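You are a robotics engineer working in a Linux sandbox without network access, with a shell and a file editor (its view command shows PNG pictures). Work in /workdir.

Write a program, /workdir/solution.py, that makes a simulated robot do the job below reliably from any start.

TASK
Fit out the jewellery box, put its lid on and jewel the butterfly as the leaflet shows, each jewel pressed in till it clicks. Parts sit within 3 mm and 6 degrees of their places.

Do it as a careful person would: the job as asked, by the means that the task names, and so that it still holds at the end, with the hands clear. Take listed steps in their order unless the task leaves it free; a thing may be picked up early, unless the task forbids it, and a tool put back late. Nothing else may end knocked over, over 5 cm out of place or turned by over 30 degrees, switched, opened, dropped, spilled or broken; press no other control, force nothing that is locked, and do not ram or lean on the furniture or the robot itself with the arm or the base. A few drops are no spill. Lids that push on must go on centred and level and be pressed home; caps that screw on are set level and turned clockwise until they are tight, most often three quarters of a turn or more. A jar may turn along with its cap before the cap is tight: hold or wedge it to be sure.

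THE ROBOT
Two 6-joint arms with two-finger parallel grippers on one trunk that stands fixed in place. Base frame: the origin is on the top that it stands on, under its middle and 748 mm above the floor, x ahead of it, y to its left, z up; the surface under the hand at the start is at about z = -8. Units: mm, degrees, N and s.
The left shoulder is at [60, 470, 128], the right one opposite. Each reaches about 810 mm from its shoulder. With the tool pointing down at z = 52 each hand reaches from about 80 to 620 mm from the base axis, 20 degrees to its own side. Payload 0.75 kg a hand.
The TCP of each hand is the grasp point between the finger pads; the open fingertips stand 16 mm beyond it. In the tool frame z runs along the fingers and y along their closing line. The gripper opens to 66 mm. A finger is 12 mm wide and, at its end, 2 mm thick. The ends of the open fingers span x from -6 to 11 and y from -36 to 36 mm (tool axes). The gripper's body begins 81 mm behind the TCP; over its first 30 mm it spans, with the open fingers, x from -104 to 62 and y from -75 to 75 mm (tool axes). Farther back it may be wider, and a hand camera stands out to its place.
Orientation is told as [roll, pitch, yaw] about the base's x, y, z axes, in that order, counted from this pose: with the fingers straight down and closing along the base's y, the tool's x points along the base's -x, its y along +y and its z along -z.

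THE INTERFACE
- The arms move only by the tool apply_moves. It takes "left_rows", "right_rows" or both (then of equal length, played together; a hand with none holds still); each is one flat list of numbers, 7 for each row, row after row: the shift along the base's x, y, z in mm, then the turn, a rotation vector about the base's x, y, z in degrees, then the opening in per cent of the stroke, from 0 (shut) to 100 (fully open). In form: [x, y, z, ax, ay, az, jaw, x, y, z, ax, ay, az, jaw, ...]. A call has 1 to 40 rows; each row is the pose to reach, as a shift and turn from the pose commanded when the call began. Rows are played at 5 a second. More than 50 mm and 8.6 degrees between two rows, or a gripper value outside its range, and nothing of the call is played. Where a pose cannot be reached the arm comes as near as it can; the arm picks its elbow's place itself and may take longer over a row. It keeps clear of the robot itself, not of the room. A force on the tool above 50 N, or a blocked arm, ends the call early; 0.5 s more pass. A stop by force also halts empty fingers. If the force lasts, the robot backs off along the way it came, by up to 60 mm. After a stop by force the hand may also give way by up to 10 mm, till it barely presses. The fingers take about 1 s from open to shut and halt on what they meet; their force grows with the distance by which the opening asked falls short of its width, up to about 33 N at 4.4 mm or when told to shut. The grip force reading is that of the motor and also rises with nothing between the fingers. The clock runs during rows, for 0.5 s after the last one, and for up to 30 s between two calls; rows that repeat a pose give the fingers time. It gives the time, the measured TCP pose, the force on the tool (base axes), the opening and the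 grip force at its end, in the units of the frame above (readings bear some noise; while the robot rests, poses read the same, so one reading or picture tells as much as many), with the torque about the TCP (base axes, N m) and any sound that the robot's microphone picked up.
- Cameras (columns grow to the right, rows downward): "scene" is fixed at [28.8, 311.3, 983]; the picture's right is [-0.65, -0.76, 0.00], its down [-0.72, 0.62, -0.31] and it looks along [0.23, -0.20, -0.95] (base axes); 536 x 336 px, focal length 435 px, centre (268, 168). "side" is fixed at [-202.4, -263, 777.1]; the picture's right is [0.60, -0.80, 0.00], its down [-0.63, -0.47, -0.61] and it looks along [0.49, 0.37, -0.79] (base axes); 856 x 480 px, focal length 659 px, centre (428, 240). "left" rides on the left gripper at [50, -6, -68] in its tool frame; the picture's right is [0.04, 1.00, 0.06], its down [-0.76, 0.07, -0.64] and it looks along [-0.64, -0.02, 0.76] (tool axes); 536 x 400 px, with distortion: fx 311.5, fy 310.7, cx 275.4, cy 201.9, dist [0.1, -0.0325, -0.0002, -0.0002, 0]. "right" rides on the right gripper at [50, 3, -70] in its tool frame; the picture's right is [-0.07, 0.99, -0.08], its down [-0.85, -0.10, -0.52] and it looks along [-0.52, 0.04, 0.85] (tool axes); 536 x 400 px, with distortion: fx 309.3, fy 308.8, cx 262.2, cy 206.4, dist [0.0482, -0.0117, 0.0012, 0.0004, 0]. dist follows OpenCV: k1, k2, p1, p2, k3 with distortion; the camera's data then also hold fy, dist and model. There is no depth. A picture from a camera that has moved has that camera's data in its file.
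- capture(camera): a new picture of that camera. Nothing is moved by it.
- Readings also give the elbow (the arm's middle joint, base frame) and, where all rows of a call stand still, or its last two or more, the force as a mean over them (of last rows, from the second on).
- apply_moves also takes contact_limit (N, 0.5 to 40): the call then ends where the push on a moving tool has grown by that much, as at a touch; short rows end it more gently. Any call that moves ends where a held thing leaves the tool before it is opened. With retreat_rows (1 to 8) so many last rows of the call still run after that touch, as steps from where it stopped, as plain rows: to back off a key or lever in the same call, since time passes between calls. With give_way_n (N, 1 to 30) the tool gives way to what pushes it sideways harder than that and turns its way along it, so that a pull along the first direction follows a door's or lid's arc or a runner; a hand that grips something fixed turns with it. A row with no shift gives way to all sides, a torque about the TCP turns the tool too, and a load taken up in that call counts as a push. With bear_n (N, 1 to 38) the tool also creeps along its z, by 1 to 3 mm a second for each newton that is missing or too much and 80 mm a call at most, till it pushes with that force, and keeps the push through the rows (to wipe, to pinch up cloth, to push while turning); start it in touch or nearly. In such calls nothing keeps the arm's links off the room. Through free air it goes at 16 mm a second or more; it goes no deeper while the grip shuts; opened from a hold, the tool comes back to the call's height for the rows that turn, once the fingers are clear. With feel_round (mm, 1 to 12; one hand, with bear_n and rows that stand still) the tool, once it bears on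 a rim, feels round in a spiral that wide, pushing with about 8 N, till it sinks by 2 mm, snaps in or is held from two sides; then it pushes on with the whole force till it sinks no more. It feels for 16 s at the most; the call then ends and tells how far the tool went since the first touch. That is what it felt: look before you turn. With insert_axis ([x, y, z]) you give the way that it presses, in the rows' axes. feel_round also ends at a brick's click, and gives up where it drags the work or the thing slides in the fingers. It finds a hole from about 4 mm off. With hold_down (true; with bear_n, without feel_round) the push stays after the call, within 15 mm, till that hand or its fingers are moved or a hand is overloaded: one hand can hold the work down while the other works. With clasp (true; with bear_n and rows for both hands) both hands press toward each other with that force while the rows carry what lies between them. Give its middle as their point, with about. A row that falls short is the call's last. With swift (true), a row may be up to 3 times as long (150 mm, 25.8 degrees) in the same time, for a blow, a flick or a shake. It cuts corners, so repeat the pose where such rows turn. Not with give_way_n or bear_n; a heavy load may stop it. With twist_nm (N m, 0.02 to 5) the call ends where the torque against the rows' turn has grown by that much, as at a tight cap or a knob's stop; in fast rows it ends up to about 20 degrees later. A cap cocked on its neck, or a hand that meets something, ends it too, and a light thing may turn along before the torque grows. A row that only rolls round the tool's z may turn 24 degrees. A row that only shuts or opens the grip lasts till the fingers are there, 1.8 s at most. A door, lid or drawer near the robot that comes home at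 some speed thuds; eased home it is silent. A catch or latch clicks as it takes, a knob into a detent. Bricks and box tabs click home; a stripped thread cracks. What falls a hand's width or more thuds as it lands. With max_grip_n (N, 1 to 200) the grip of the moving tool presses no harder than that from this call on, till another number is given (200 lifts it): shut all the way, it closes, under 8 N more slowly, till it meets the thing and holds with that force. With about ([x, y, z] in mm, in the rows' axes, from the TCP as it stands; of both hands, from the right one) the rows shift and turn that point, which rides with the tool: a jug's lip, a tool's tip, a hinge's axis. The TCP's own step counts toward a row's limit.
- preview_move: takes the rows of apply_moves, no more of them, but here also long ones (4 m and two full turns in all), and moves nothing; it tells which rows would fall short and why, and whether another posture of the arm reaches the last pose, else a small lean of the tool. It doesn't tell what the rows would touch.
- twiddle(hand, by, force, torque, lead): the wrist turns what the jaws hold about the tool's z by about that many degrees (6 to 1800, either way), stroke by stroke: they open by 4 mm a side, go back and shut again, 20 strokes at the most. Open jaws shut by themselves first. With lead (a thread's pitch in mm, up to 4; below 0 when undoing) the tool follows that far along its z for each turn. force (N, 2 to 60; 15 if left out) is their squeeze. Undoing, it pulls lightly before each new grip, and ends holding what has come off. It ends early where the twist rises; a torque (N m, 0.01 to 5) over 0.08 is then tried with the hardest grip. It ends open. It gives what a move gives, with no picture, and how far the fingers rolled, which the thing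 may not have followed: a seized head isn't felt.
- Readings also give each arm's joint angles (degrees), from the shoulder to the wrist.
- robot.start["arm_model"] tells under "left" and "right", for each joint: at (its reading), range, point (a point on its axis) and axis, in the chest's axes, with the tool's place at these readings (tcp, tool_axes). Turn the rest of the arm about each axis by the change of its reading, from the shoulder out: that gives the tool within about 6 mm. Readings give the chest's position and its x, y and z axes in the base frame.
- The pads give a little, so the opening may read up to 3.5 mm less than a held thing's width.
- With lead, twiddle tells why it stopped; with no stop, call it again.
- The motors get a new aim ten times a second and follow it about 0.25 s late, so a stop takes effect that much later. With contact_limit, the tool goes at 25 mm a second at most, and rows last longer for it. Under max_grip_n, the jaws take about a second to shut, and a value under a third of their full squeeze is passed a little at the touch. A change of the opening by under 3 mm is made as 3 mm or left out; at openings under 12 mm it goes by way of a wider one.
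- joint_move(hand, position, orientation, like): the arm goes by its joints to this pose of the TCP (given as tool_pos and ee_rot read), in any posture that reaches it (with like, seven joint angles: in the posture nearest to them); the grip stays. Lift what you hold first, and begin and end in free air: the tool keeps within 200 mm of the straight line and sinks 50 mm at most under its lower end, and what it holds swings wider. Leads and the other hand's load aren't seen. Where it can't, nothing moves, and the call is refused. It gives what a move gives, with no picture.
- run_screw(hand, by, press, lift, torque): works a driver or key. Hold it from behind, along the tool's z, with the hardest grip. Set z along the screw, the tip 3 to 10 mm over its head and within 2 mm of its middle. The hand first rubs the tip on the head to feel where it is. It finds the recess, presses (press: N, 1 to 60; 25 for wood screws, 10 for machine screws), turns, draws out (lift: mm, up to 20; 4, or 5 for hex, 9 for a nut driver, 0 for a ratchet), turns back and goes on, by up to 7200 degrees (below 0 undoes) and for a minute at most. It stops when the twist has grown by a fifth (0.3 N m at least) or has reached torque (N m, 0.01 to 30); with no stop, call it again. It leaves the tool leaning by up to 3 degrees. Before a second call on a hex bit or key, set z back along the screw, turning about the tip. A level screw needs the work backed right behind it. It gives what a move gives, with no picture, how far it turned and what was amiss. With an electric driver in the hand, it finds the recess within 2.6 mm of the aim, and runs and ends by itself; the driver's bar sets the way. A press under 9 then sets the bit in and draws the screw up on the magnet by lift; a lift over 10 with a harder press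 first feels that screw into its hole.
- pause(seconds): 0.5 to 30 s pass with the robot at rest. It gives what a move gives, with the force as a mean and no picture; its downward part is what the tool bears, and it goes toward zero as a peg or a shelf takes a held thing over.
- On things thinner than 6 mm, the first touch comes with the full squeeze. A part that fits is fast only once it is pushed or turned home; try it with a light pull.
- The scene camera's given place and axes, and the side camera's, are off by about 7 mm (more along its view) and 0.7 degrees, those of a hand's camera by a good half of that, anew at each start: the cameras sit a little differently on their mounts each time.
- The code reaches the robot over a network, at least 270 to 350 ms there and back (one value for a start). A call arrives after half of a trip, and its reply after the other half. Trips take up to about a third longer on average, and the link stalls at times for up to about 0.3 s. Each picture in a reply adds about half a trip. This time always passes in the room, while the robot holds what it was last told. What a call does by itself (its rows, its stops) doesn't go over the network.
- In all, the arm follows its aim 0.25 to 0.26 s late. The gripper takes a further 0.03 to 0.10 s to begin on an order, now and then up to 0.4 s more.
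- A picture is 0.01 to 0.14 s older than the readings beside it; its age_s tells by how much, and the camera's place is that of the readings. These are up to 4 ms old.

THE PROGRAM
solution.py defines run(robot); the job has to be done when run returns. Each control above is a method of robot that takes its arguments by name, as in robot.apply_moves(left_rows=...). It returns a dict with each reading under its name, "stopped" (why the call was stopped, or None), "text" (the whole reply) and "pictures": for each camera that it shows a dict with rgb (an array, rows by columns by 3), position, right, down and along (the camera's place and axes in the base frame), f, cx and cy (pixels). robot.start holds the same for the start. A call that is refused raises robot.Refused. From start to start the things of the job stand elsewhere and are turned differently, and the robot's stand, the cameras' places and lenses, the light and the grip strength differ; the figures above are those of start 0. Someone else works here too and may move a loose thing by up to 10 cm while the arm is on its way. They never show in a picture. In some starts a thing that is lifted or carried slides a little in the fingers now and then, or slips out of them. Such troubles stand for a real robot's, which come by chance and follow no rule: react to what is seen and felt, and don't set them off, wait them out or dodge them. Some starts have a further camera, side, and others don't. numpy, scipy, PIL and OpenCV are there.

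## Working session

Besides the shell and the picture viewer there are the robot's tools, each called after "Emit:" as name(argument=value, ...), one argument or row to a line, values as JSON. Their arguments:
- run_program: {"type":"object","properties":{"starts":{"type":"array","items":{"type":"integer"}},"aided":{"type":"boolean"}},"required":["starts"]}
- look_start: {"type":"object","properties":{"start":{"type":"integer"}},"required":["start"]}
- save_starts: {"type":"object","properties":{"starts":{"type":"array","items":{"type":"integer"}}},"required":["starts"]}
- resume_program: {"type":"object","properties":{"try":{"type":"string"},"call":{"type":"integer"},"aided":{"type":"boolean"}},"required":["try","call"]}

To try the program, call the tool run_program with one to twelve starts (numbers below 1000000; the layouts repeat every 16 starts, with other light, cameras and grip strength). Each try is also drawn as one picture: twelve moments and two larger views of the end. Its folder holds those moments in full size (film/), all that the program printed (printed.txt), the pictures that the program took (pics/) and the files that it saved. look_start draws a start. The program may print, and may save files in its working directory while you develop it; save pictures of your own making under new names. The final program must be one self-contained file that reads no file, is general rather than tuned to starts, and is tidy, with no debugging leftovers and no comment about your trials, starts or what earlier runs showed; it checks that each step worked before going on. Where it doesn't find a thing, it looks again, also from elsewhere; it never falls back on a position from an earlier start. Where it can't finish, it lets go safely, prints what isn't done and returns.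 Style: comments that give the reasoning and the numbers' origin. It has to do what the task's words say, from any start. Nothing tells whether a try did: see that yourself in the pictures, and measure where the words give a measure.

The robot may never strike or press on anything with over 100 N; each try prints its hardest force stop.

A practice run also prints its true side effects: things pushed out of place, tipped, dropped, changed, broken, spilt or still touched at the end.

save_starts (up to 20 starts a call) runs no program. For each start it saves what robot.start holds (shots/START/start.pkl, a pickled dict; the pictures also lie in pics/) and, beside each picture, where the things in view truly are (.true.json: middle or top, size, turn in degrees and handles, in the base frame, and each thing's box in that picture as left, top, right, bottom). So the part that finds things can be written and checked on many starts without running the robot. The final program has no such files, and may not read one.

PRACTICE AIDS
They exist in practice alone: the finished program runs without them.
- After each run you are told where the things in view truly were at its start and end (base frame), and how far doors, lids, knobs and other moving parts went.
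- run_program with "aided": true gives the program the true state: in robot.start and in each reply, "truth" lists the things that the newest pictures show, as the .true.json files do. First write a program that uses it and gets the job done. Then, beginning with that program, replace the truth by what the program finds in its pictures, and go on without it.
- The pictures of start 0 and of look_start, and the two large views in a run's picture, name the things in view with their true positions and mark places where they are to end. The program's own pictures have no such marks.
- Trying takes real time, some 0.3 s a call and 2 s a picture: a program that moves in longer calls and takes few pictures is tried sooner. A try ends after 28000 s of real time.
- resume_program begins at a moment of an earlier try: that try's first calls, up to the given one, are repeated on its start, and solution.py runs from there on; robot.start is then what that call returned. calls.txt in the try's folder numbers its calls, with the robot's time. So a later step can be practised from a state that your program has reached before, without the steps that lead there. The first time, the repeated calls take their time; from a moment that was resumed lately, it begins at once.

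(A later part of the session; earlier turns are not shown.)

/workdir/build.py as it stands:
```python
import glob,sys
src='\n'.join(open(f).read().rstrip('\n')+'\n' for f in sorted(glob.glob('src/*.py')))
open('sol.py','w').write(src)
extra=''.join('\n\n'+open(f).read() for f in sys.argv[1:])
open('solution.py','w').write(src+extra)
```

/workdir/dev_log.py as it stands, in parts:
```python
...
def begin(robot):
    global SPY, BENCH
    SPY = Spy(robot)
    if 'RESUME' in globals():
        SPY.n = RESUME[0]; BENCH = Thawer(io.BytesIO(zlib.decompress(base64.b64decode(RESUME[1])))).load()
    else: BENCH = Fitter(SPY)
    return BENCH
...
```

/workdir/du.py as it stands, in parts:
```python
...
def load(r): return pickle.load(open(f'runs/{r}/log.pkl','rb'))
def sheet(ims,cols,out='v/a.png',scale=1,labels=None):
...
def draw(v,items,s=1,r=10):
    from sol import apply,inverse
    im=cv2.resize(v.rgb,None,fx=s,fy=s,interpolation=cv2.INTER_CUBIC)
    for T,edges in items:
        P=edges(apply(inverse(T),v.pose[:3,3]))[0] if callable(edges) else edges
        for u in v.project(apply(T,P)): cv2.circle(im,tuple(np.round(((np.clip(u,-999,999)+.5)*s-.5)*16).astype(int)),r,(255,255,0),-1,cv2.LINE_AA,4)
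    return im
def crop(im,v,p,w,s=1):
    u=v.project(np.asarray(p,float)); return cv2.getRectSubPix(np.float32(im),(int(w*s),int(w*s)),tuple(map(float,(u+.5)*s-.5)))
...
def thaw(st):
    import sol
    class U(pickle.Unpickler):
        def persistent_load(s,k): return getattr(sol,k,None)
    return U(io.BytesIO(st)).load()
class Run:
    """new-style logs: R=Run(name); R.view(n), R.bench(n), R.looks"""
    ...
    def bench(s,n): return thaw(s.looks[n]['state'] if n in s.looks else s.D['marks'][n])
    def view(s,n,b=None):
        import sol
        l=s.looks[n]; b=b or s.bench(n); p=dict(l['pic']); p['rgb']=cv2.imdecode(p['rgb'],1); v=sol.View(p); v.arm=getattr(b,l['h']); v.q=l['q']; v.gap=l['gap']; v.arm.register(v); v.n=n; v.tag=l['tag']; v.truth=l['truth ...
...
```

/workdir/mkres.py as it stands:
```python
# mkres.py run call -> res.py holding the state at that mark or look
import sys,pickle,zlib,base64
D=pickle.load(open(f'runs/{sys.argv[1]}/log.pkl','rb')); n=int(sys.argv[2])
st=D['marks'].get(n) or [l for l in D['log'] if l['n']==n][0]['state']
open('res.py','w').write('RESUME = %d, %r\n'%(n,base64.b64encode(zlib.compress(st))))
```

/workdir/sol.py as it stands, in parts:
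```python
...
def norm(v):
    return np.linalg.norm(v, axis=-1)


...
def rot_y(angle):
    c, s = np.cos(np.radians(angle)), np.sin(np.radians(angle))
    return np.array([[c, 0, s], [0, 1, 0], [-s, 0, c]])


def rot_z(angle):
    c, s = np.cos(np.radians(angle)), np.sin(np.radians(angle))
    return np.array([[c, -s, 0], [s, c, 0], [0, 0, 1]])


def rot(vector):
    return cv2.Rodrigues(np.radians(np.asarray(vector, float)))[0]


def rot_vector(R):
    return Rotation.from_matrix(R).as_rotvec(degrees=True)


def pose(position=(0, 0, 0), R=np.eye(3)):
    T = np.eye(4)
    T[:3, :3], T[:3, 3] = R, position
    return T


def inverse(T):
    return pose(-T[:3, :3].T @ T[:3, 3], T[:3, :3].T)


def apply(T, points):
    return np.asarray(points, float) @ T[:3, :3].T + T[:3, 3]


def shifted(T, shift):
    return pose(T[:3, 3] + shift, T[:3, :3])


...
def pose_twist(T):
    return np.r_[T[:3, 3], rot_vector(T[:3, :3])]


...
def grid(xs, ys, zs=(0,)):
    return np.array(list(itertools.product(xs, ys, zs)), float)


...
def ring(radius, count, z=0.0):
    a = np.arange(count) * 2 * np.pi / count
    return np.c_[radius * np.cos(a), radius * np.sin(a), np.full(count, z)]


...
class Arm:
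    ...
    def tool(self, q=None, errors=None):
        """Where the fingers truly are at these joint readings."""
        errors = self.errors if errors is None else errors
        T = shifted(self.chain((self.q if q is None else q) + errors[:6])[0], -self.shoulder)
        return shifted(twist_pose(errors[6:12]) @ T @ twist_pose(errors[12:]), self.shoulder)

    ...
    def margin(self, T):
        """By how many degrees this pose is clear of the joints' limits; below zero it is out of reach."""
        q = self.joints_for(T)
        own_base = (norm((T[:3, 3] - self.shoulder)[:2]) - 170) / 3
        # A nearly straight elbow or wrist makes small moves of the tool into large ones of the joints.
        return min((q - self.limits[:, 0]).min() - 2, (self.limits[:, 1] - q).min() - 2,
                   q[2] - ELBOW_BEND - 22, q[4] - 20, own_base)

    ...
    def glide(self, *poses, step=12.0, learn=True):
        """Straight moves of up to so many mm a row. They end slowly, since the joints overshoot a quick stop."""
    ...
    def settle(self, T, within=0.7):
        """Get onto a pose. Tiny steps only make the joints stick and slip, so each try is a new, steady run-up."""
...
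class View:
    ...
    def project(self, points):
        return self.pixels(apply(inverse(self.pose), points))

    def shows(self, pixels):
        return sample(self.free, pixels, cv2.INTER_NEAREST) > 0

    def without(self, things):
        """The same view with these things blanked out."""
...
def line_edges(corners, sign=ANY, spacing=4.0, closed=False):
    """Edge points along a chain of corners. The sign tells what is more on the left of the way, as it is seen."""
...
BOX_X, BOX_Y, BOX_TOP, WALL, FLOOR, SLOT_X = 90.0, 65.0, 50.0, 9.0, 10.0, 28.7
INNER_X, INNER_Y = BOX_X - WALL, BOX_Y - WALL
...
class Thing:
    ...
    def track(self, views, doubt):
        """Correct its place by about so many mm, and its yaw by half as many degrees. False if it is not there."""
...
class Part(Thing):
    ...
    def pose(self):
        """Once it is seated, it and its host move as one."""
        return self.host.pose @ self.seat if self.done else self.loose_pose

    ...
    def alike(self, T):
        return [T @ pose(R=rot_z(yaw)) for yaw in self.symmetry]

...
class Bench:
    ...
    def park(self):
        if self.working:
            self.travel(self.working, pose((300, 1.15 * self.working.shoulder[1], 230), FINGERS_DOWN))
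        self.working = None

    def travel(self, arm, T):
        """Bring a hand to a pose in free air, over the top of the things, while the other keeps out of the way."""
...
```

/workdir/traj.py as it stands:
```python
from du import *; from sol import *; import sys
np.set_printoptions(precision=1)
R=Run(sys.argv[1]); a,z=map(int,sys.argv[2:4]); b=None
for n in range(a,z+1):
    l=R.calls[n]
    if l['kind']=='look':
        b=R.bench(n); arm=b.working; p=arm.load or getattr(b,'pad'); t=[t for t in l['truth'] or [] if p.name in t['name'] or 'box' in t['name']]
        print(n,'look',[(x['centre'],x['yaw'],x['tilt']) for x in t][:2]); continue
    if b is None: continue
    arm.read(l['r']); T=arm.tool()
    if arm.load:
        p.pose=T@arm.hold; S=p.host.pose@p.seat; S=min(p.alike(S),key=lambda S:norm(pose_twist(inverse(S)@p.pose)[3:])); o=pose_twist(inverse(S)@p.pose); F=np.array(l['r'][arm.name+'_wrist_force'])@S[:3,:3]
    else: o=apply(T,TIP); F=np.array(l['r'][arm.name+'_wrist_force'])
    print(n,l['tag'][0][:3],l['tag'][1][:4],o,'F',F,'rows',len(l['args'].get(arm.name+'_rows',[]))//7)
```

View /workdir/v/a.png

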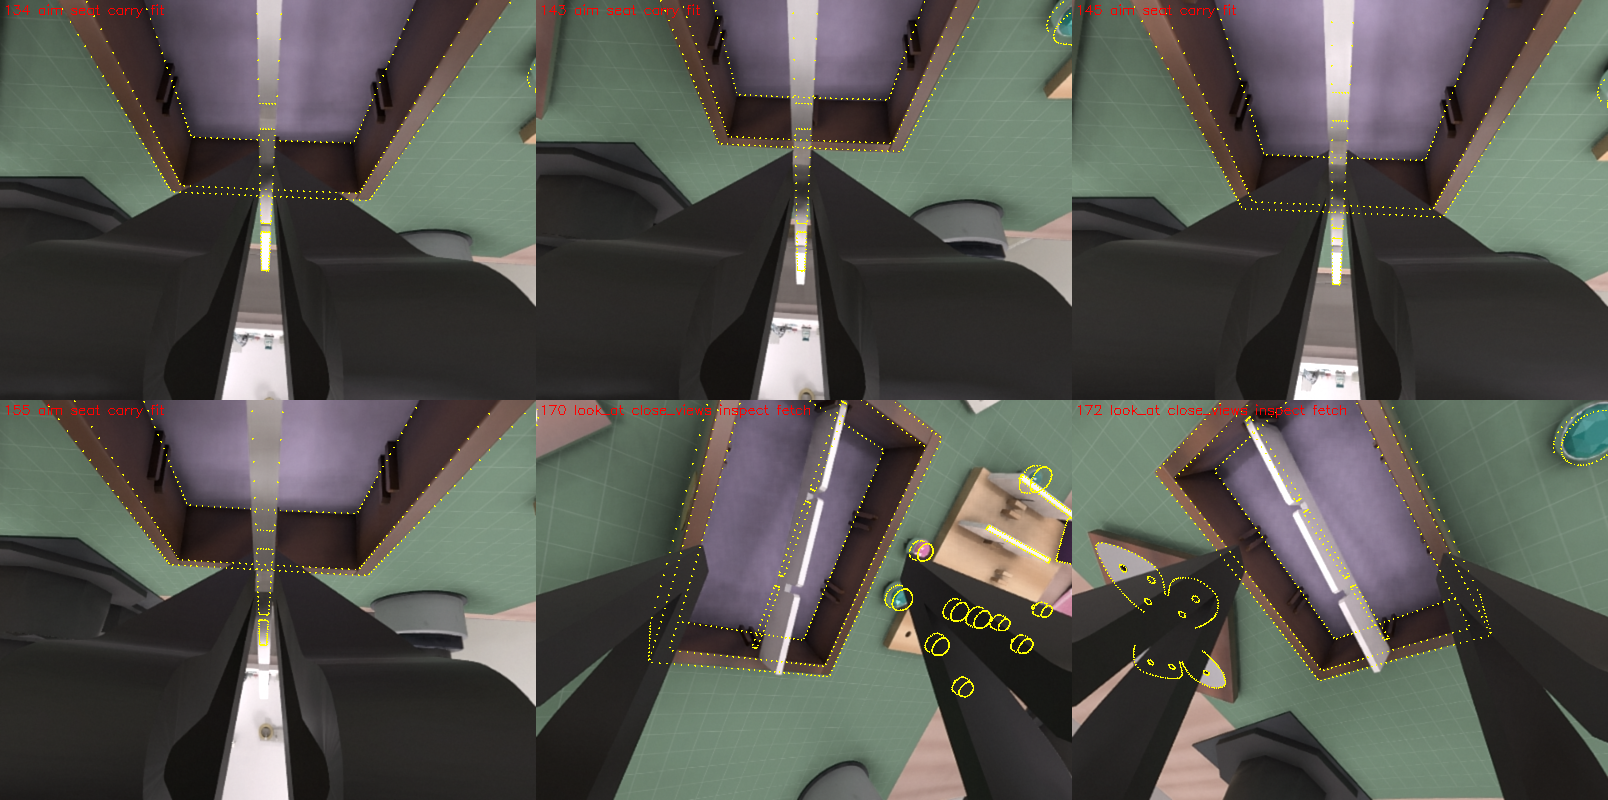

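```bash
cd /workdir && export OMP_NUM_THREADS=1 && sed -n 8,26p runs/018_start47/notes.txt | cut -c1-190; echo; awk '$1>=210 && $1<=240' runs/018_start44/notes.txt | cut -c1-190; echo;  awk '$1>=165 && $1<=196' runs/018_start45/notes.txt | cut -c1-190; python3 traj.py 018_start45 173 190; echo; awk '$1>=396 && $1<=450' runs/018_start32/notes.txt | cut -c1-190
```

```text
118 324s inspect right True ['long divi'] [288.8 -92.1  19.4] y84 t0 TRUE long divi [293 -92  18] y84 t0 
118 324s plan left lean 10 at [14.  0.  4.] cost 5.98 open 14.00 direct 0.2s
123 340s track long divider 3 True 0.92/72 [-0.1 -0.4  1.4 -0.   0.   0. ]
125 343s track long divider 1 True 0.82/59 [-0.2 -1.2 -0.2 -0.   0.  -0. ]
127 349s lower from [-0.1  0.1  0. ] to [-0.1  0.1  0. ] push 4.60
130 353s check_hold gap 2.90 0.58/34 [-0.4  0.1 -0.5  0.  -6.2 -0.4] slid [-0.2 -0.  -0.6] [ 0.   0.6 -0.4] TRUE long divi [294 -92  51] y85 t0
132 358s check_hold gap 2.90 0.78/46 [-0.  -0.1 -0.2 -0.   0.5 -0.3] slid [-0.2 -0.1 -0.9] [-0.   1.1 -0.7] TRUE long divi [304 170 108] y105 t5
132 358s track box 3 True 0.91/145 [-0.4  0.1  0.  -0.  -0.   0.2]
134 362s check_hold gap 2.90 0.88/52 [-0.  -0.   0.  -0.  -9.1  0.1] slid [-0.6 -0.1 -0.4] [-0.  -1.  -0.6] TRUE long divi [302 169  74] y105 t5
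134 362s track box 1 True 0.91/125 [ 0.3  0.1 -0.1 -0.  -0.  -0. ]
138 377s lower from [ 3.4  3.8 16.8] to [ 2.2  2.7 16.8] push 12.60
141 383s check_hold gap 2.90 0.57/35 [-0.2 -0.1  0.  -0.1 -0.9  0.7] slid [-3.7 -0.1  2.5] [ -0.1 -15.9   0. ] TRUE long divi [302 174 122] y105 t5
141 383s track box 3 True 0.91/145 [ 0.1  0.  -0.1 -0.  -0.   0. ]
143 387s check_hold gap 2.90 0.57/35 [-0.1  0.   0.   0.   0.   0. ] slid [-3.8 -0.1  2.5] [ -0.1 -15.9   0. ] TRUE long divi [304 174  87] y105 t10
143 387s track box 1 True 0.91/129 [-0.3  0.   0.1 -0.   0.  -0.1]
152 415s lower from [ 3.6 -0.  15.3] to [ 3.   0.6 14.9] push 13.60
155 422s check_hold gap 2.90 0.67/40 [ 0.3 -0.1 -0.  -0.   2.5  0.2] slid [-6.3 -0.1  4.1] [ -0.1 -27.4   0.2] TRUE long divi [302 173 124] y105 t5
155 422s track box 3 True 0.85/138 [-0.3  0.5  0.2 -0.  -0.   0.2]
157 425s check_hold gap 2.90 0.62/37 [ 0.1  0.1  0.  -0.  -0.3  0.1] slid [-6.3 -0.   4.2] [ -0.1 -27.7   0.3] TRUE long divi [302 175  87] y106 t16

211 529s check_hold gap 2.80 1.00/26 [-0.   0.  -0.1  0.   0.3  0. ] slid [-0.6 -0.1  0.6] [ 0.1 -1.2  0. ] TRUE short div [294   4  73] y81 t5
211 529s track box 1 True 0.98/137 [ 0.1  0.3 -0.1 -0.   0.  -0.1]
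220 556s lower from [-3.2 -1.8 25.7] to [-2.3 -1.5 25.4] push 10.10
223 562s check_hold gap 2.80 1.00/26 [-0.  -0.  -0.1  0.  -0.2  0. ] slid [-0.6 -0.1  0.5] [ 0.1 -1.3  0. ] TRUE short div [295   4 112] y81 t5
223 562s track box 3 True 0.99/186 [ 0.  -0.1 -0.2 -0.   0.   0. ]
225 565s check_hold gap 2.80 1.00/26 [-0.   0.  -0.1  0.   0.2  0. ] slid [-0.7 -0.1  0.3] [ 0.1 -1.1  0.1] TRUE short div [294   3  72] y81 t5
225 565s track box 1 True 0.98/138 [-0.3 -0.1  0.4 -0.   0.  -0.1]
231 584s lower from [-2.9 -1.9 25.2] to [-2.9 -1.6 25.4] push 16.10
234 590s check_hold gap 2.80 1.00/26 [ 0.  -0.  -0.   0.   6.8 -0. ] slid [-0.6 -0.1  0.4] [ 0.1 -1.4  0.1] TRUE short div [294   4 114] y81 t5
234 590s track box 3 True 1.00/189 [ 0.1  0.1 -0.3 -0.   0.  -0.1]
236 593s check_hold gap 2.80 1.00/26 [-0.   0.  -0.1  0.   0.3  0. ] slid [-0.6 -0.1  0.2] [ 0.1 -1.1  0.1] TRUE short div [294   3  72] y81 t5
236 593s track box 1 True 0.97/133 [ 0.1 -0.2  0.2 -0.   0.   0.1]

168 459s lower from [-0.7 -0.7  0.4] to [-0.7 -0.7  0.4] push 5.00
171 464s check_hold gap 3.00 0.78/40 [-0.1  0.1 -0.1  0.  -3.9 -0.1] slid [-0.1  0.1 -0.8] [ 0.  -3.9 -0.1] TRUE short div [371 -44  56] y93 t0
173 469s check_hold gap 3.00 0.88/42 [-0.1 -0.1 -0.2 -0.  -3.6 -0. ] slid [1.8 0.1 1.6] [-0.   6.5 -0.2] TRUE short div [285 155 117] y134 t2
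173 469s track box 3 True 0.95/186 [-0.5 -0.2  0.3 -0.   0.  -0.1]
175 472s check_hold gap 3.00 0.88/42 [-0.2 -0.  -0.2 -0.  -0.7  0. ] slid [1.5 0.  1.3] [-0.   5.8 -0.2] TRUE short div [286 154  84] y134 t13
175 472s track box 1 True 0.90/143 [ 0.1  0.4 -0.1  0.  -0.   0.1]
190 510s lower from [-3.2 -0.1 19.2] to [-1.5 -0.5 -5.1] push 12.50
193 517s check_hold gap 3.00 0.73/35 [-0.   0.2 -0.1  0.1 -4.5  0.2] slid [0.6 0.2 0.1] [0.  1.4 0. ] TRUE short div [284 156 122] y134 t6
193 517s track box 3 True 0.94/198 [-0.9  0.9 -0.1 -0.   0.   0.6]
195 521s check_hold gap 3.00 0.79/38 [-0.3  0.  -0.1 -0.   0.3 -0. ] slid [0.3 0.2 0.1] [ 0.   1.6 -0. ] TRUE short div [284 159  79] y135 t2
195 521s track box 1 True 0.91/124 [ 0.1 -0.1  0.1 -0.   0.  -0.1]
173 look [([263.0, 137.0, 21.0], 44.0, 0), ([285.0, 155.0, 117.0], 134.0, 2)]
174 swi trav [  3.5  -0.5  61.   -0.1 -17.    0. ] F [1.7 1.4 5.3] rows 7
175 look [([263.0, 137.0, 21.0], 44.0, 0), ([286.0, 154.0, 84.0], 134.0, 13)]
176 gli seat [ 2.   0.2 51.5  0.2 -6.1 -0.3] F [ 2.1 -0.8  5.6] rows 5
177 set seat [ 1.2  0.9 50.6 -0.1 -5.6 -0. ] F [ 1.9 -0.7  5.8] rows 9
178 set seat [ 0.9  1.4 50.6  0.2 -5.9  0.1] F [ 1.4 -0.5  6.1] rows 9
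179 set seat [ 1.6  0.4 49.9  0.  -5.4  0.1] F [ 0.6 -0.5  5.3] rows 9
180 gli seat [-0.7  0.6 19.9 -0.2 -0.7  0.3] F [-18.7   1.3  34.2] rows 40
181 gli seat [-0.2  0.5 19.  -0.3 -0.8  0.3] F [-18.1   1.7  36.1] rows 2
182 gli lowe [-0.5  0.3 17.9 -0.   0.3  0.1] F [-8.4  1.2  1.2] rows 4
183 gli lowe [-0.5  0.6 16.4 -0.  -0.   0.2] F [-0.3  0.4 11.4] rows 5
184 gli lowe [-0.2  0.4 14.5 -0.1 -0.1  0. ] F [ 3.6 -0.1 12. ] rows 5
185 gli lowe [ 0.   0.2 10.6 -0.4 -0.3  0.4] F [ 3.9 -1.5 11.5] rows 6
186 gli lowe [-2.5  0.7  3.5 -0.   0.8  0.4] F [ 6.6 -0.4  3.1] rows 6
187 gli lowe [-2.8  0.8  0.1 -0.   0.6  0.2] F [ 1.1 -0.4  4.4] rows 3
188 gli lowe [-2.8  1.  -2.5 -0.   0.7  0.1] F [3.4 0.1 5.6] rows 3
189 gli lowe [-2.7  0.8 -4.2  0.   0.8  0.2] F [0.2 1.2 9.5] rows 4
190 gli lowe [-2.   0.9 -5.7  0.   0.7  0.3] F [-0.1 -0.1 12.5] rows 4

396 988s track box 3 True 0.91/436 [-0.   0.3  0.  -0.   0.   0. ]
396 988s in_box 1.00/128 [-0.3  0.2  0.4  0.   0.  -0.2]
396 988s inspect left True ['short div'] [367.7 212.3  16.8] y-53 t0 TRUE short div [363 209  16] y-53 t0 off [-0.3  0.2  0.4  0.   0.  -0.2]
396 988s MARK short divider
396 988s ===== 3 ring pad
401 1000s inspect right True ['ring pad'] [ 402.4 -133.    20.1] y84 t2 TRUE purple ri [ 397 -137   18] y-96 t0 
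401 1000s plan right lean 0 at [0.  0.  2.5] cost 0.64 open 60.00 VIA TABLE 0.3s
405 1008s track ring pad 3 True 0.74/112 [-0.  -0.1 -0.5 -0.  -0.  -0.1]
407 1011s track ring pad 1 True 0.69/109 [ 0.4  0.   0.2  0.  -0.   0. ]
414 1029s lower from [0.2 0.8 0.5] to [0.2 0.8 0.5] push 4.60
417 1034s check_hold gap 35.50 0.71/98 [ 0.2 -0.  -0.7 -0.1 -0.7  0.3] slid [-0.  -0.  -0.2] [-0.1 -0.7  0.3] TRUE purple ri [ 398 -137   50] y-96 t0
419 1039s check_hold gap 35.50 0.68/95 [ 0.  -0.   0.   0.   0.   0.1] slid [-0.  -0.  -0.2] [-0.1 -0.7  0.4] TRUE purple ri [144 -43  32] y179 t3
423 1047s lower from [ 0.5 -1.   7.1] to [-0.8 -1.6  3.8] push 11.90
431 1067s inspect left True ['ring pad'] [151.  -39.4   9.9] y180 t0 TRUE purple ri [146 -41   7] y180 t0 
431 1067s plan left lean 0 at [0.  0.  2.5] cost 0.17 open 55.00 direct 0.2s
435 1078s track ring pad 3 True 0.96/149 [-0.1  0.2  0.8  0.   0.  -0. ]
437 1081s track ring pad 1 True 0.93/144 [ 0.  -0.1  0.1 -0.   0.   0.1]
441 1092s lower from [ 0.  -0.4 -0.1] to [ 0.  -0.4 -0.1] push 4.70
444 1096s check_hold gap 31.90 0.70/94 [-0.1  0.  -1.4  0.   0.   0. ] slid [-0.2  0.  -1.5] [ 0. -0.  0.] TRUE purple ri [146 -42  42] y180 t0
446 1101s check_hold gap 31.90 0.55/72 [ 0.2  0.  -0.  -0.1  1.2 -0.2] slid [ 0.1  0.  -1.6] [-0.1  1.1 -0.1] TRUE purple ri [325 213 107] y-143 t1
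446 1101s track box 3 True 0.98/135 [ 0.1 -0.3 -0.2  0.   0.   0. ]
448 1104s check_hold gap 31.90 0.58/75 [ 0.5 -0.1 -0.7 -0.1  0.9  0. ] slid [ 0.7 -0.  -2.2] [-0.2  2.  -0.1] TRUE purple ri [324 214  66] y-143 t2
448 1104s track box 1 True 0.92/127 [-0.2 -0.2 -0.2  0.   0.  -0. ]
```

```bash
cd /workdir && export OMP_NUM_THREADS=1 && awk '$1>=449 && $1<=475' runs/018_start32/notes.txt | cut -c1-190;  python3 traj.py 018_start32 448 460; python3 - <<'EOF'
from du import *; from sol import *
ims=[];lab=[]
for s,ns in ((47,(130,134)),(45,(171,173)),(44,(211,)),(32,(138,))):
    R=Run(f'018_start{s}')
    for n in ns:
        v=R.view(n); b=R.bench(n); p=b.working.load; ims.append(draw(v,[(p.pose,p.edges)],2,r=10)[:640,400:680]); lab.append(f'{s} {n}')
R=Run('018_start32'); n=[k for k in R.looks if k>449][0]; v=R.view(n); b=R.bench(n); ims.append(crop(draw(v,[],2),v,b.pad.pose[:3,3],140,2)); lab.append(n)
sheet(ims,7,labels=lab)
EOF
```

```text
454 1119s lower from [ 0.1 -0.3  7. ] to [-0.1 -0.7  1.2] push 19.00
454 1119s press push 13.10 off [-0.7  0.1 10.2] clicks 0
461 1133s track box 3 True 0.92/425 [-0.2  0.   0.   0.   0.   0.1]
461 1133s in_box 0.24/54 [ 0.3 -3.4  1.9  0.  -0.   0.4]
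461 1133s inspect left FAILED ['ring pad'] [327.7 217.6  27.7] y-143 t0 TRUE purple ri [325 213  29] y-143 t40 off [-0.7  0.1 10.2  0.5  0.  -0. ]
448 look [([341.0, 192.0, 17.0], -143.0, 0), ([324.0, 214.0, 66.0], -143.0, 2)]
449 gli seat [ 0.7  0.6 44.   0.9  0.  -0.2] F [-0.2  2.3  5.6] rows 5
450 gli seat [-0.1  0.5 15.1  1.3  0.1  0. ] F [ 0.9 -8.2 21.5] rows 26
451 gli lowe [-0.2  0.7 13.8  1.3 -0.2  0.3] F [  4.  -21.6   8.3] rows 3
452 gli lowe [-0.4  0.9 12.6  1.1 -0.2 -0.1] F [  3.  -19.3   9.6] rows 4
453 gli lowe [-0.5  0.8 10.3  1.4 -0.2 -0.1] F [-0.1 -3.4 13.1] rows 5
454 gli lowe [-0.5  0.8  9.3  1.4 -0.1 -0.1] F [-0.1 -5.  19. ] rows 6
455 jaw let_ [-0.2 -0.3  9.4  1.1 -0.2 -0.1] F [ 1.1 -6.6 -1.7] rows 2
456 gli let_ [ 0.1  0.6 79.6  1.2 -0.1  0. ] F [-0.4  2.  -7. ] rows 13
457 jaw look [ 0.1  0.8 79.6  1.3 -0.1  0. ] F [-1.5  6.5  2.1] rows 2
458 swi trav [ 12.7   6.9  73.5 -29.9   7.5 -45.7] F [-0.8 -9.3  1.7] rows 12
459 look [([341.0, 192.0, 17.0], -143.0, 0), ([325.0, 213.0, 29.0], -143.0, 40)]
460 swi trav [323.6 233.5  91.5] F [ 3.7 -4.8  1.6] rows 10
```

View /workdir/v/a.png

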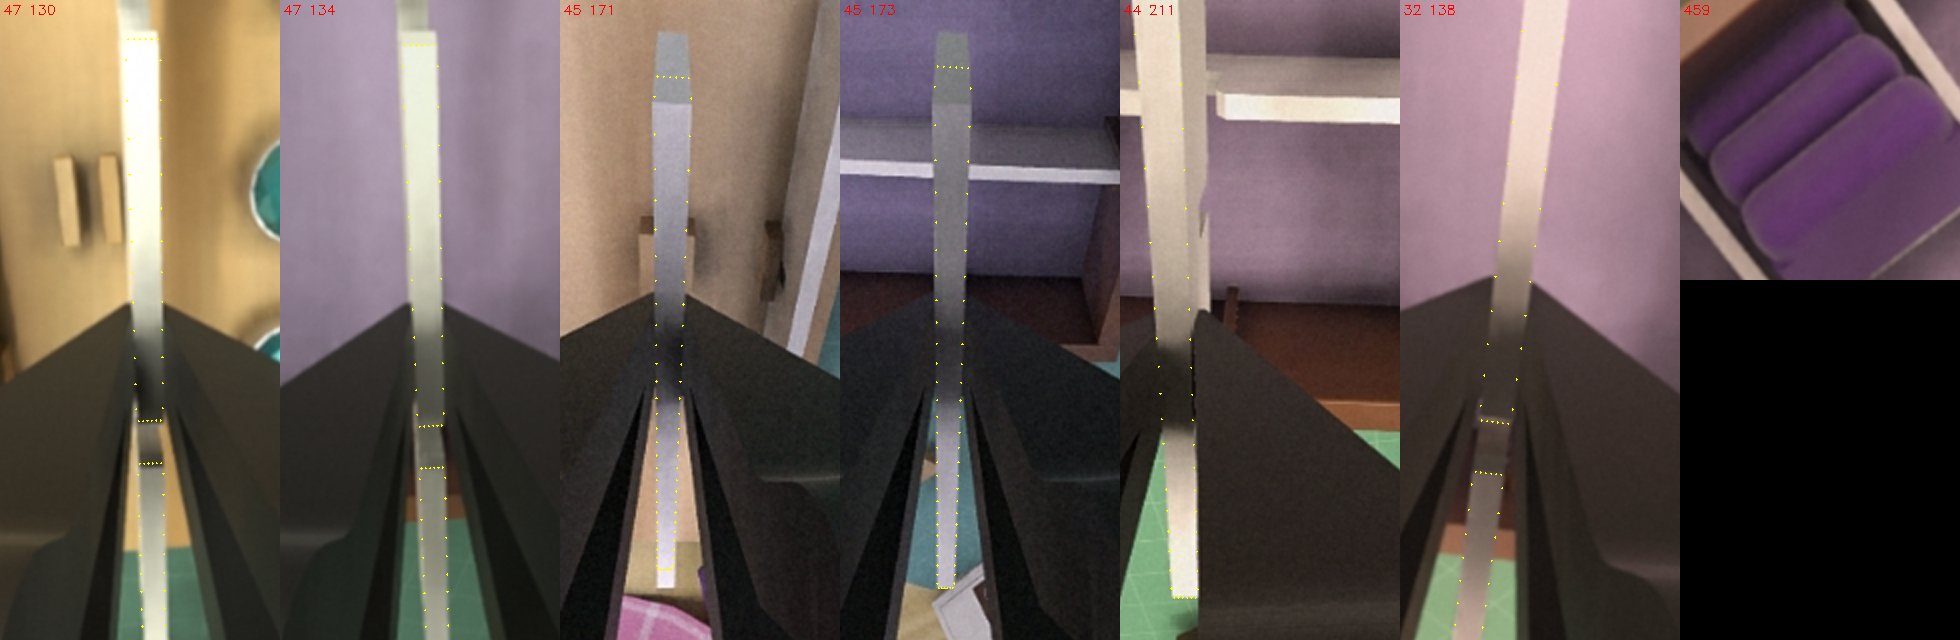

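```bash
cd /workdir && export OMP_NUM_THREADS=1 && cat > t24.py <<'EOF'
from du import *; from sol import *
ims=[];lab=[]
c=[]
for s in (35,37,40,43,44,33):
    R=Run(f'018_start{s}')
    for n in R.looks:
        if 'aim' not in R.looks[n]['tag'] or n>150: continue
        b=R.bench(n); v=R.view(n,b)
        if not b.box.track([v.without([b.working.load])],1): continue
        for x in (SLOT_X,-SLOT_X):
            for y in (1,-1):
                p=apply(b.box.pose,(x,y*INNER_Y,38))
                if v.shows(v.project(p+ring(9,4))).all(): c.append((norm(p-v.pose[:3,3])-v.rgb.mean()*0.5,s,n,x,y,v,b))
c.sort(key=lambda k:k[0])
for d,s,n,x,y,v,b in c[:10]:
    P=np.vstack([line_edges([(x+sx*a,y*(INNER_Y-dd),z) for a,dd,z in ((2.5,3,10),(2.5,3,38),(5.5,3,38),(5.5,3,10))],spacing=1)[0] for sx in (1,-1)]+[grid((x-5,x,x+5),(y*INNER_Y,),(38,42,46,50))])
    v.rgb=255*(v.rgb/255)**0.5
    ims.append(crop(draw(v,[(b.box.pose,P)],5,r=10),v,apply(b.box.pose,(x,y*INNER_Y,32)),76,5)); lab.append(f'{s} {n}')
sheet(ims,5,labels=lab)
EOF
python3 t24.py
```

```text
(no output)
```

View /workdir/v/a.png

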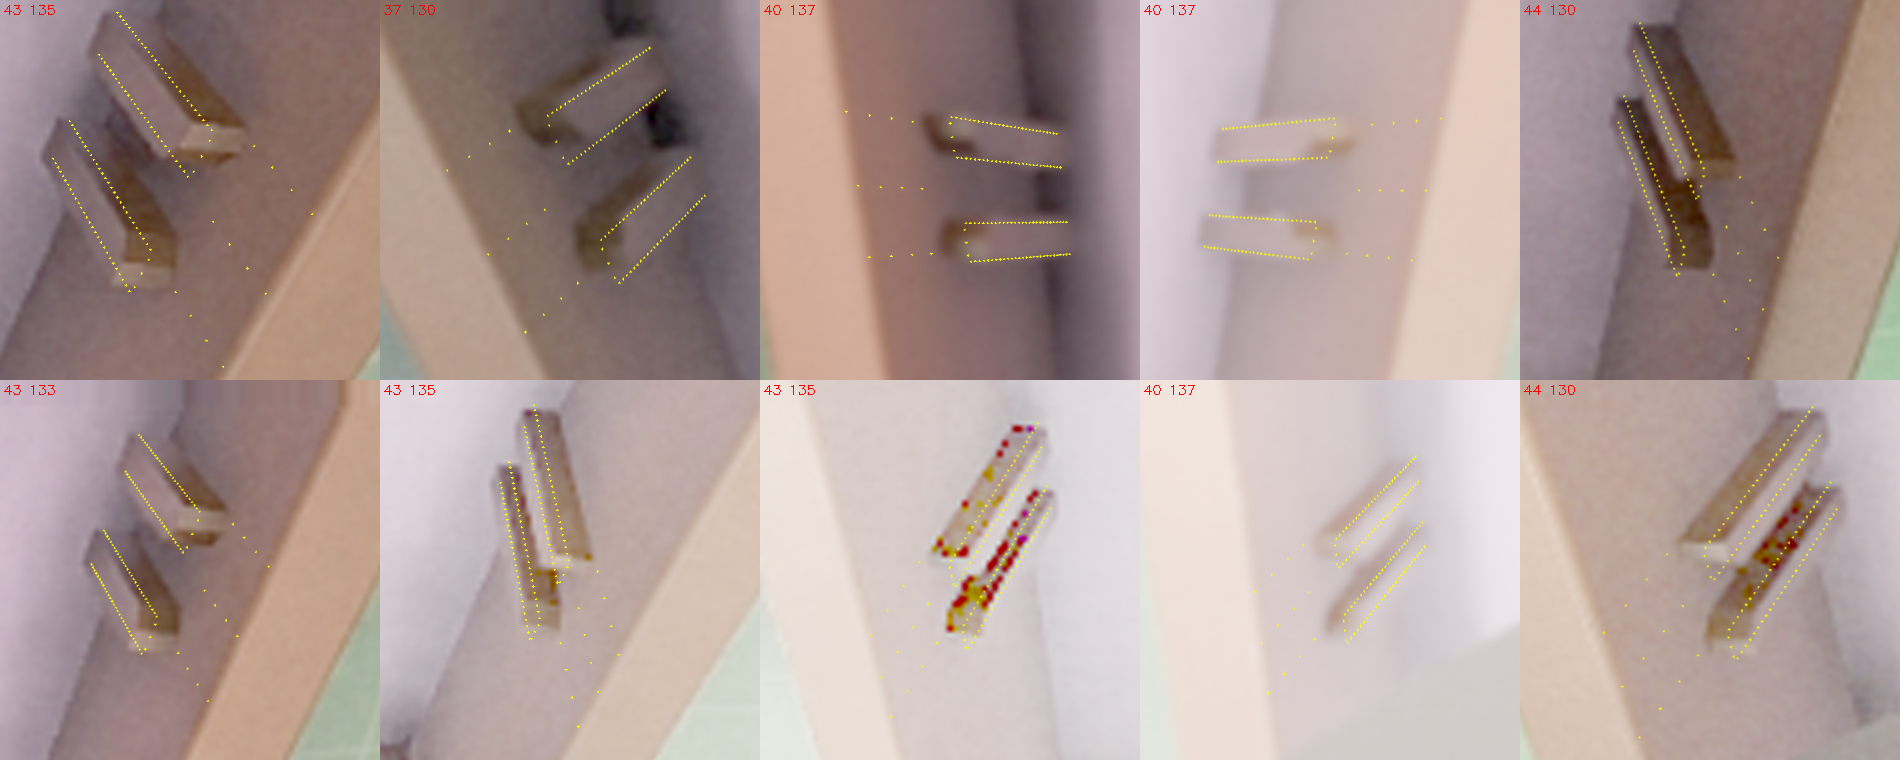

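```bash
cd /workdir && export OMP_NUM_THREADS=1 && awk '$1>=152 && $1<=168' runs/018_start45/notes.txt | cut -c1-190; cat > x6.py <<'EOF'
def run(robot):
    b = begin(robot); arm = b.working; part = arm.load; host = b.box
    S0 = min(part.alike(host.pose @ part.seat), key=lambda S: norm(pose_twist(inverse(S) @ part.pose)[3:]))
    for yaw in (0, 60 if arm.margin(S0 @ pose(Z*60, rot_z(60)) @ inverse(arm.hold)) > 3 else -60):
        S = shifted(S0, Z * 25) @ pose(R=rot_z(yaw))
        def goal(e, h): return S @ pose((e, 0, 44 + h - 14), rot_y(-3)) @ pose(Z * 14) @ inverse(arm.hold)
        for name, P, step in (('L', [(3, 4), (3, -3), (-3, -5), (-3, -11)], 1.5), ('D', [(5.3, 4), (-3.1, -8), (-3.1, -11)], 1.5), ('Ds', [(5.3, 4), (-3.1, -8), (-3.1, -11)], 0.7), ('V', [(0, 4), (0, -11)], 1.5)):
            o = []
            for k in range(3):
                b.travel(arm, goal(P[0][0], 10)); arm.glide(goal(*P[0]), step=3); arm.settle(goal(*P[0]))
                def err(T): return (arm.tool() @ arm.hold - T @ arm.hold)[:3, 3] @ S[:3, :3]
                arm.glide(*[goal(*p) for p in P[1:]], step=step, learn=False); e1 = err(goal(*P[-1]))
                arm.glide(goal(P[-1][0], -20), step=step, learn=False); e2 = err(goal(P[-1][0], -20))
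                o.append('%s %.1f' % (e1, e2[1]))
            print(yaw, name, *o)
EOF
python3 mkres.py 018_start47 134 && python3 build.py dev_log.py res.py x6.py
```

```text
152 412s track box 3 True 0.96/572 [-0.1 -0.2  0.1 -0.  -0.   0. ]
152 412s in_box 0.95/193 [-0.7 -0.4  0.8  0.   0.   0. ]
152 412s inspect left True ['long divi'] [267.7 136.   19.7] y44 t0 TRUE long divi [263 136  20] y44 t0 off [-0.7 -0.4  0.8  0.   0.   0. ]
152 412s MARK long divider
152 412s ===== 1 short divider
157 428s inspect right True ['short div'] [375.4 -43.8  20.5] y93 t0 TRUE short div [370 -44  22] y93 t0 
157 428s plan left lean -10 at [-16.   0.   4.] cost 6.56 open 14.00 direct 0.1s
162 445s track short divider 3 True 1.00/62 [-0.1  0.4  0.2  0.   0.  -0.1]
164 448s track short divider 1 True 1.00/68 [ 0.  -0.4 -0.1  0.   0.   0. ]
168 459s lower from [-0.7 -0.7  0.4] to [-0.7 -0.7  0.4] push 5.00
```

Emit:
resume_program(
  try="018_start47",
  call=134,
  aided=true,
)

```text
start 47: the program ran to its end; ended at 729 s after 124 calls; force stops 0; side effects: kb long is still touched; picture: runs/019_start47/film.png
truly, at the start (base frame, mm): walnut jewellery box middle [304.0, 167.0, 18.0], turned 105.0 degrees; butterfly lid middle [268.0, 462.0, 11.0], turned -2.0 degrees; long divider middle [293.0, -92.0, 18.0], turned 84.0 degrees; short divider middle [335.0, -53.0, 18.0], turned 87.0 degrees; short divider middle [365.0, -55.0, 18.0], turned 87.0 degrees; purple ring pad middle [370.0, -183.0, 20.0], turned -25.0 degrees; large teal jewel middle [259.0, -49.0, 9.0], turned -104.0 degrees; large teal jewel middle [257.0, -91.0, 9.0], turned -28.0 degrees; small pink jewel middle [254.0, -133.0, 8.0], turned 37.0 degrees; small pink jewel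 middle [273.0, 35.0, 3.0], turned -41.0 degrees; small blue jewel middle [203.0, 39.0, 3.0], turned 115.0 degrees; small blue jewel middle [212.0, -130.0, 8.0], turned 95.0 degrees; large purple jewel middle [220.0, -5.0, 9.0], turned 165.0 degrees; large purple jewel middle [210.0, -172.0, 9.0], turned -159.0 degrees; small teal jewel middle [252.0, -175.0, 8.0], turned 55.0 degrees; small teal jewel middle [215.0, -88.0, 8.0], turned 123.0 degrees
truly, at the end (base frame, mm): walnut jewellery box middle [304.0, 167.0, 18.0], turned 105.0 degrees; butterfly lid middle [268.0, 462.0, 11.0], turned -2.0 degrees; long divider middle [305.0, 167.0, 64.0], turned 166.0 degrees; short divider middle [335.0, -53.0, 18.0], turned 87.0 degrees; short divider middle [365.0, -55.0, 18.0], turned 87.0 degrees; purple ring pad middle [370.0, -183.0, 20.0], turned -25.0 degrees; large teal jewel middle [259.0, -49.0, 9.0], turned -104.0 degrees; large teal jewel middle [257.0, -91.0, 9.0], turned -28.0 degrees; small pink jewel middle [254.0, -133.0, 8.0], turned 37.0 degrees; small pink jewel middle [273.0, 35.0, 3.0], turned -41.0 degrees; small blue jewel middle [203.0, 39.0, 3.0], turned 115.0 degrees; small blue jewel middle [212.0, -130.0, 8.0], turned 95.0 degrees; large purple jewel middle [220.0, -5.0, 9.0], turned 165.0 degrees; large purple jewel middle [210.0, -172.0, 9.0], turned -159.0 degrees; small teal jewel middle [252.0, -175.0, 8.0], turned 55.0 degrees; small teal jewel middle [215.0, -88.0, 8.0], turned 123.0 degrees
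0 L [-2.   1.5  0.7] -1.3 [-0.9  0.4  0.9] 0.4 [ 0.3  0.5 -0.2] 0.3
0 D [-0.3  0.6  0.1] 0.4 [-0.1  0.5  0.4] -0.3 [-0.8  0.7 -0.2] 0.7
0 Ds [ 3.1  1.9 -2. ] 0.6 [ 0.5 -0.2 -1. ] 1.0 [-1.   1.2  0.3] -1.1
0 V [-0.4  0.6 -0.7] 0.9 [-0.  -0.1 -0.6] -0.4 [-0.4 -0.4 -0.7] 0.2
60 L [ 0.9 -1.2 -0.5] -0.7 [ 0.5 -0.7  0. ] 0.2 [-0.3 -0.1 -0.1] -0.0
60 D [ 0.4 -0.5 -0.6] 0.1 [-0.6 -1.6 -0.6] 0.1 [-0.  -0.4 -1. ] 0.1
60 Ds [-0.  -1.6 -0.9] -0.3 [-0.2 -0.3  0.1] -0.1 [-0.1 -0.3 -0.5] 0.3
60 V [2.  2.1 0.2] -1.6 [0.6 0.  0.1] 0.5 [ 0.1 -0.9 -1.8] -0.3
```

```bash
cd /workdir && export OMP_NUM_THREADS=1 && python3 - <<'EOF'
from du import *; from sol import *
R=Run('018_start36'); n=max(R.D['marks']); b=thaw(R.D['marks'][n])
class F:
    def apply_moves(s,**k):
        r=np.array(list(k.values())[0]).reshape(-1,7); r=np.vstack([np.zeros(7),r])
        for i in range(19,len(r)): print(i,r[i],'%.1f %.1f %.1f'%(norm(r[i,:3]-r[i-1,:3]),norm(r[i,3:6]-r[i-1,3:6]),norm(rot_vector(rot(r[i,3:6])@rot(r[i-1,3:6]).T))))
        raise SystemExit
m=[]
for s in (35,37,40,43,44,45):
  for l in load(f'018_start{s}')['log']:
    if l['kind']=='apply_moves':
        r=np.vstack([np.zeros(7),np.array(list(l['args'].values())[0]).reshape(-1,7)]); m.append((norm(np.diff(r[:,3:6],axis=0)).max(),norm(r[:,3:6]).max()))
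print(np.array(sorted(m)[-8:]))
for a in b.arms: a.robot=F()
b.park()
EOF
```

```text
[[357.17 179.8 ]
 [357.18 179.79]
 [357.18 179.67]
 [357.34 178.99]
 [357.35 179.54]
 [357.4  179.94]
 [357.59 179.62]
 [357.63 179.27]]
19 [-25.55 332.56  30.61 -15.93 -25.22  41.65 100.  ] 17.2 2.6 2.6
20 [-27.12 349.5   32.27 -14.73 -26.38  43.65 100.  ] 17.1 2.6 2.6
21 [-29.79 365.1   38.33 -13.92 -26.55  45.89 100.  ] 16.9 2.4 2.3
22 [-32.85 382.13  39.47 -12.18 -26.9   47.88 100.  ] 17.3 2.7 2.6
23 [ -3.08 369.38  52.75  -7.39 -31.59  46.7  100.  ] 35.0 6.8 6.5
24 [ 46.62 387.52  63.97  -2.99 -29.67  46.4  100.  ] 54.1 4.8 4.6
25 [ 73.08 458.6   72.9   -3.83 -26.45  47.52 100.  ] 76.4 3.5 3.4
26 [ 20.85 544.33  79.35  -7.01 -27.88  48.83 100.  ] 100.6 3.7 3.6
27 [-27.19 520.31  72.95  -6.42 -27.49  49.18 100.  ] 54.1 0.8 0.8
28 [-52.88 483.53  63.81  -6.51 -27.06  49.81 100.  ] 45.8 0.8 0.7
29 [-55.43 446.25  52.12  -7.18 -27.03  50.65 100.  ] 39.1 1.1 1.0
30 [-39.51 418.9   38.12  -8.1  -27.72  51.59 100.  ] 34.6 1.5 1.5
31 [-43.27 437.72  43.42  -5.05 -27.11  53.4  100.  ] 19.9 3.6 3.5
32 [-45.22 456.68  45.21  -2.95 -27.34  55.17 100.  ] 19.1 2.8 2.7
33 [-45.83 475.68  47.08  -1.13 -27.68  56.88 100.  ] 19.1 2.5 2.5
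34 [-47.24 489.26  48.55   0.13 -27.5   58.34 100.  ] 13.7 1.9 1.9
35 [-47.29 493.94  48.96   0.56 -27.47  58.81 100.  ] 4.7 0.6 0.6
36 [-47.29 493.94  48.96   0.56 -27.47  58.81 100.  ] 0.0 0.0 0.0
```

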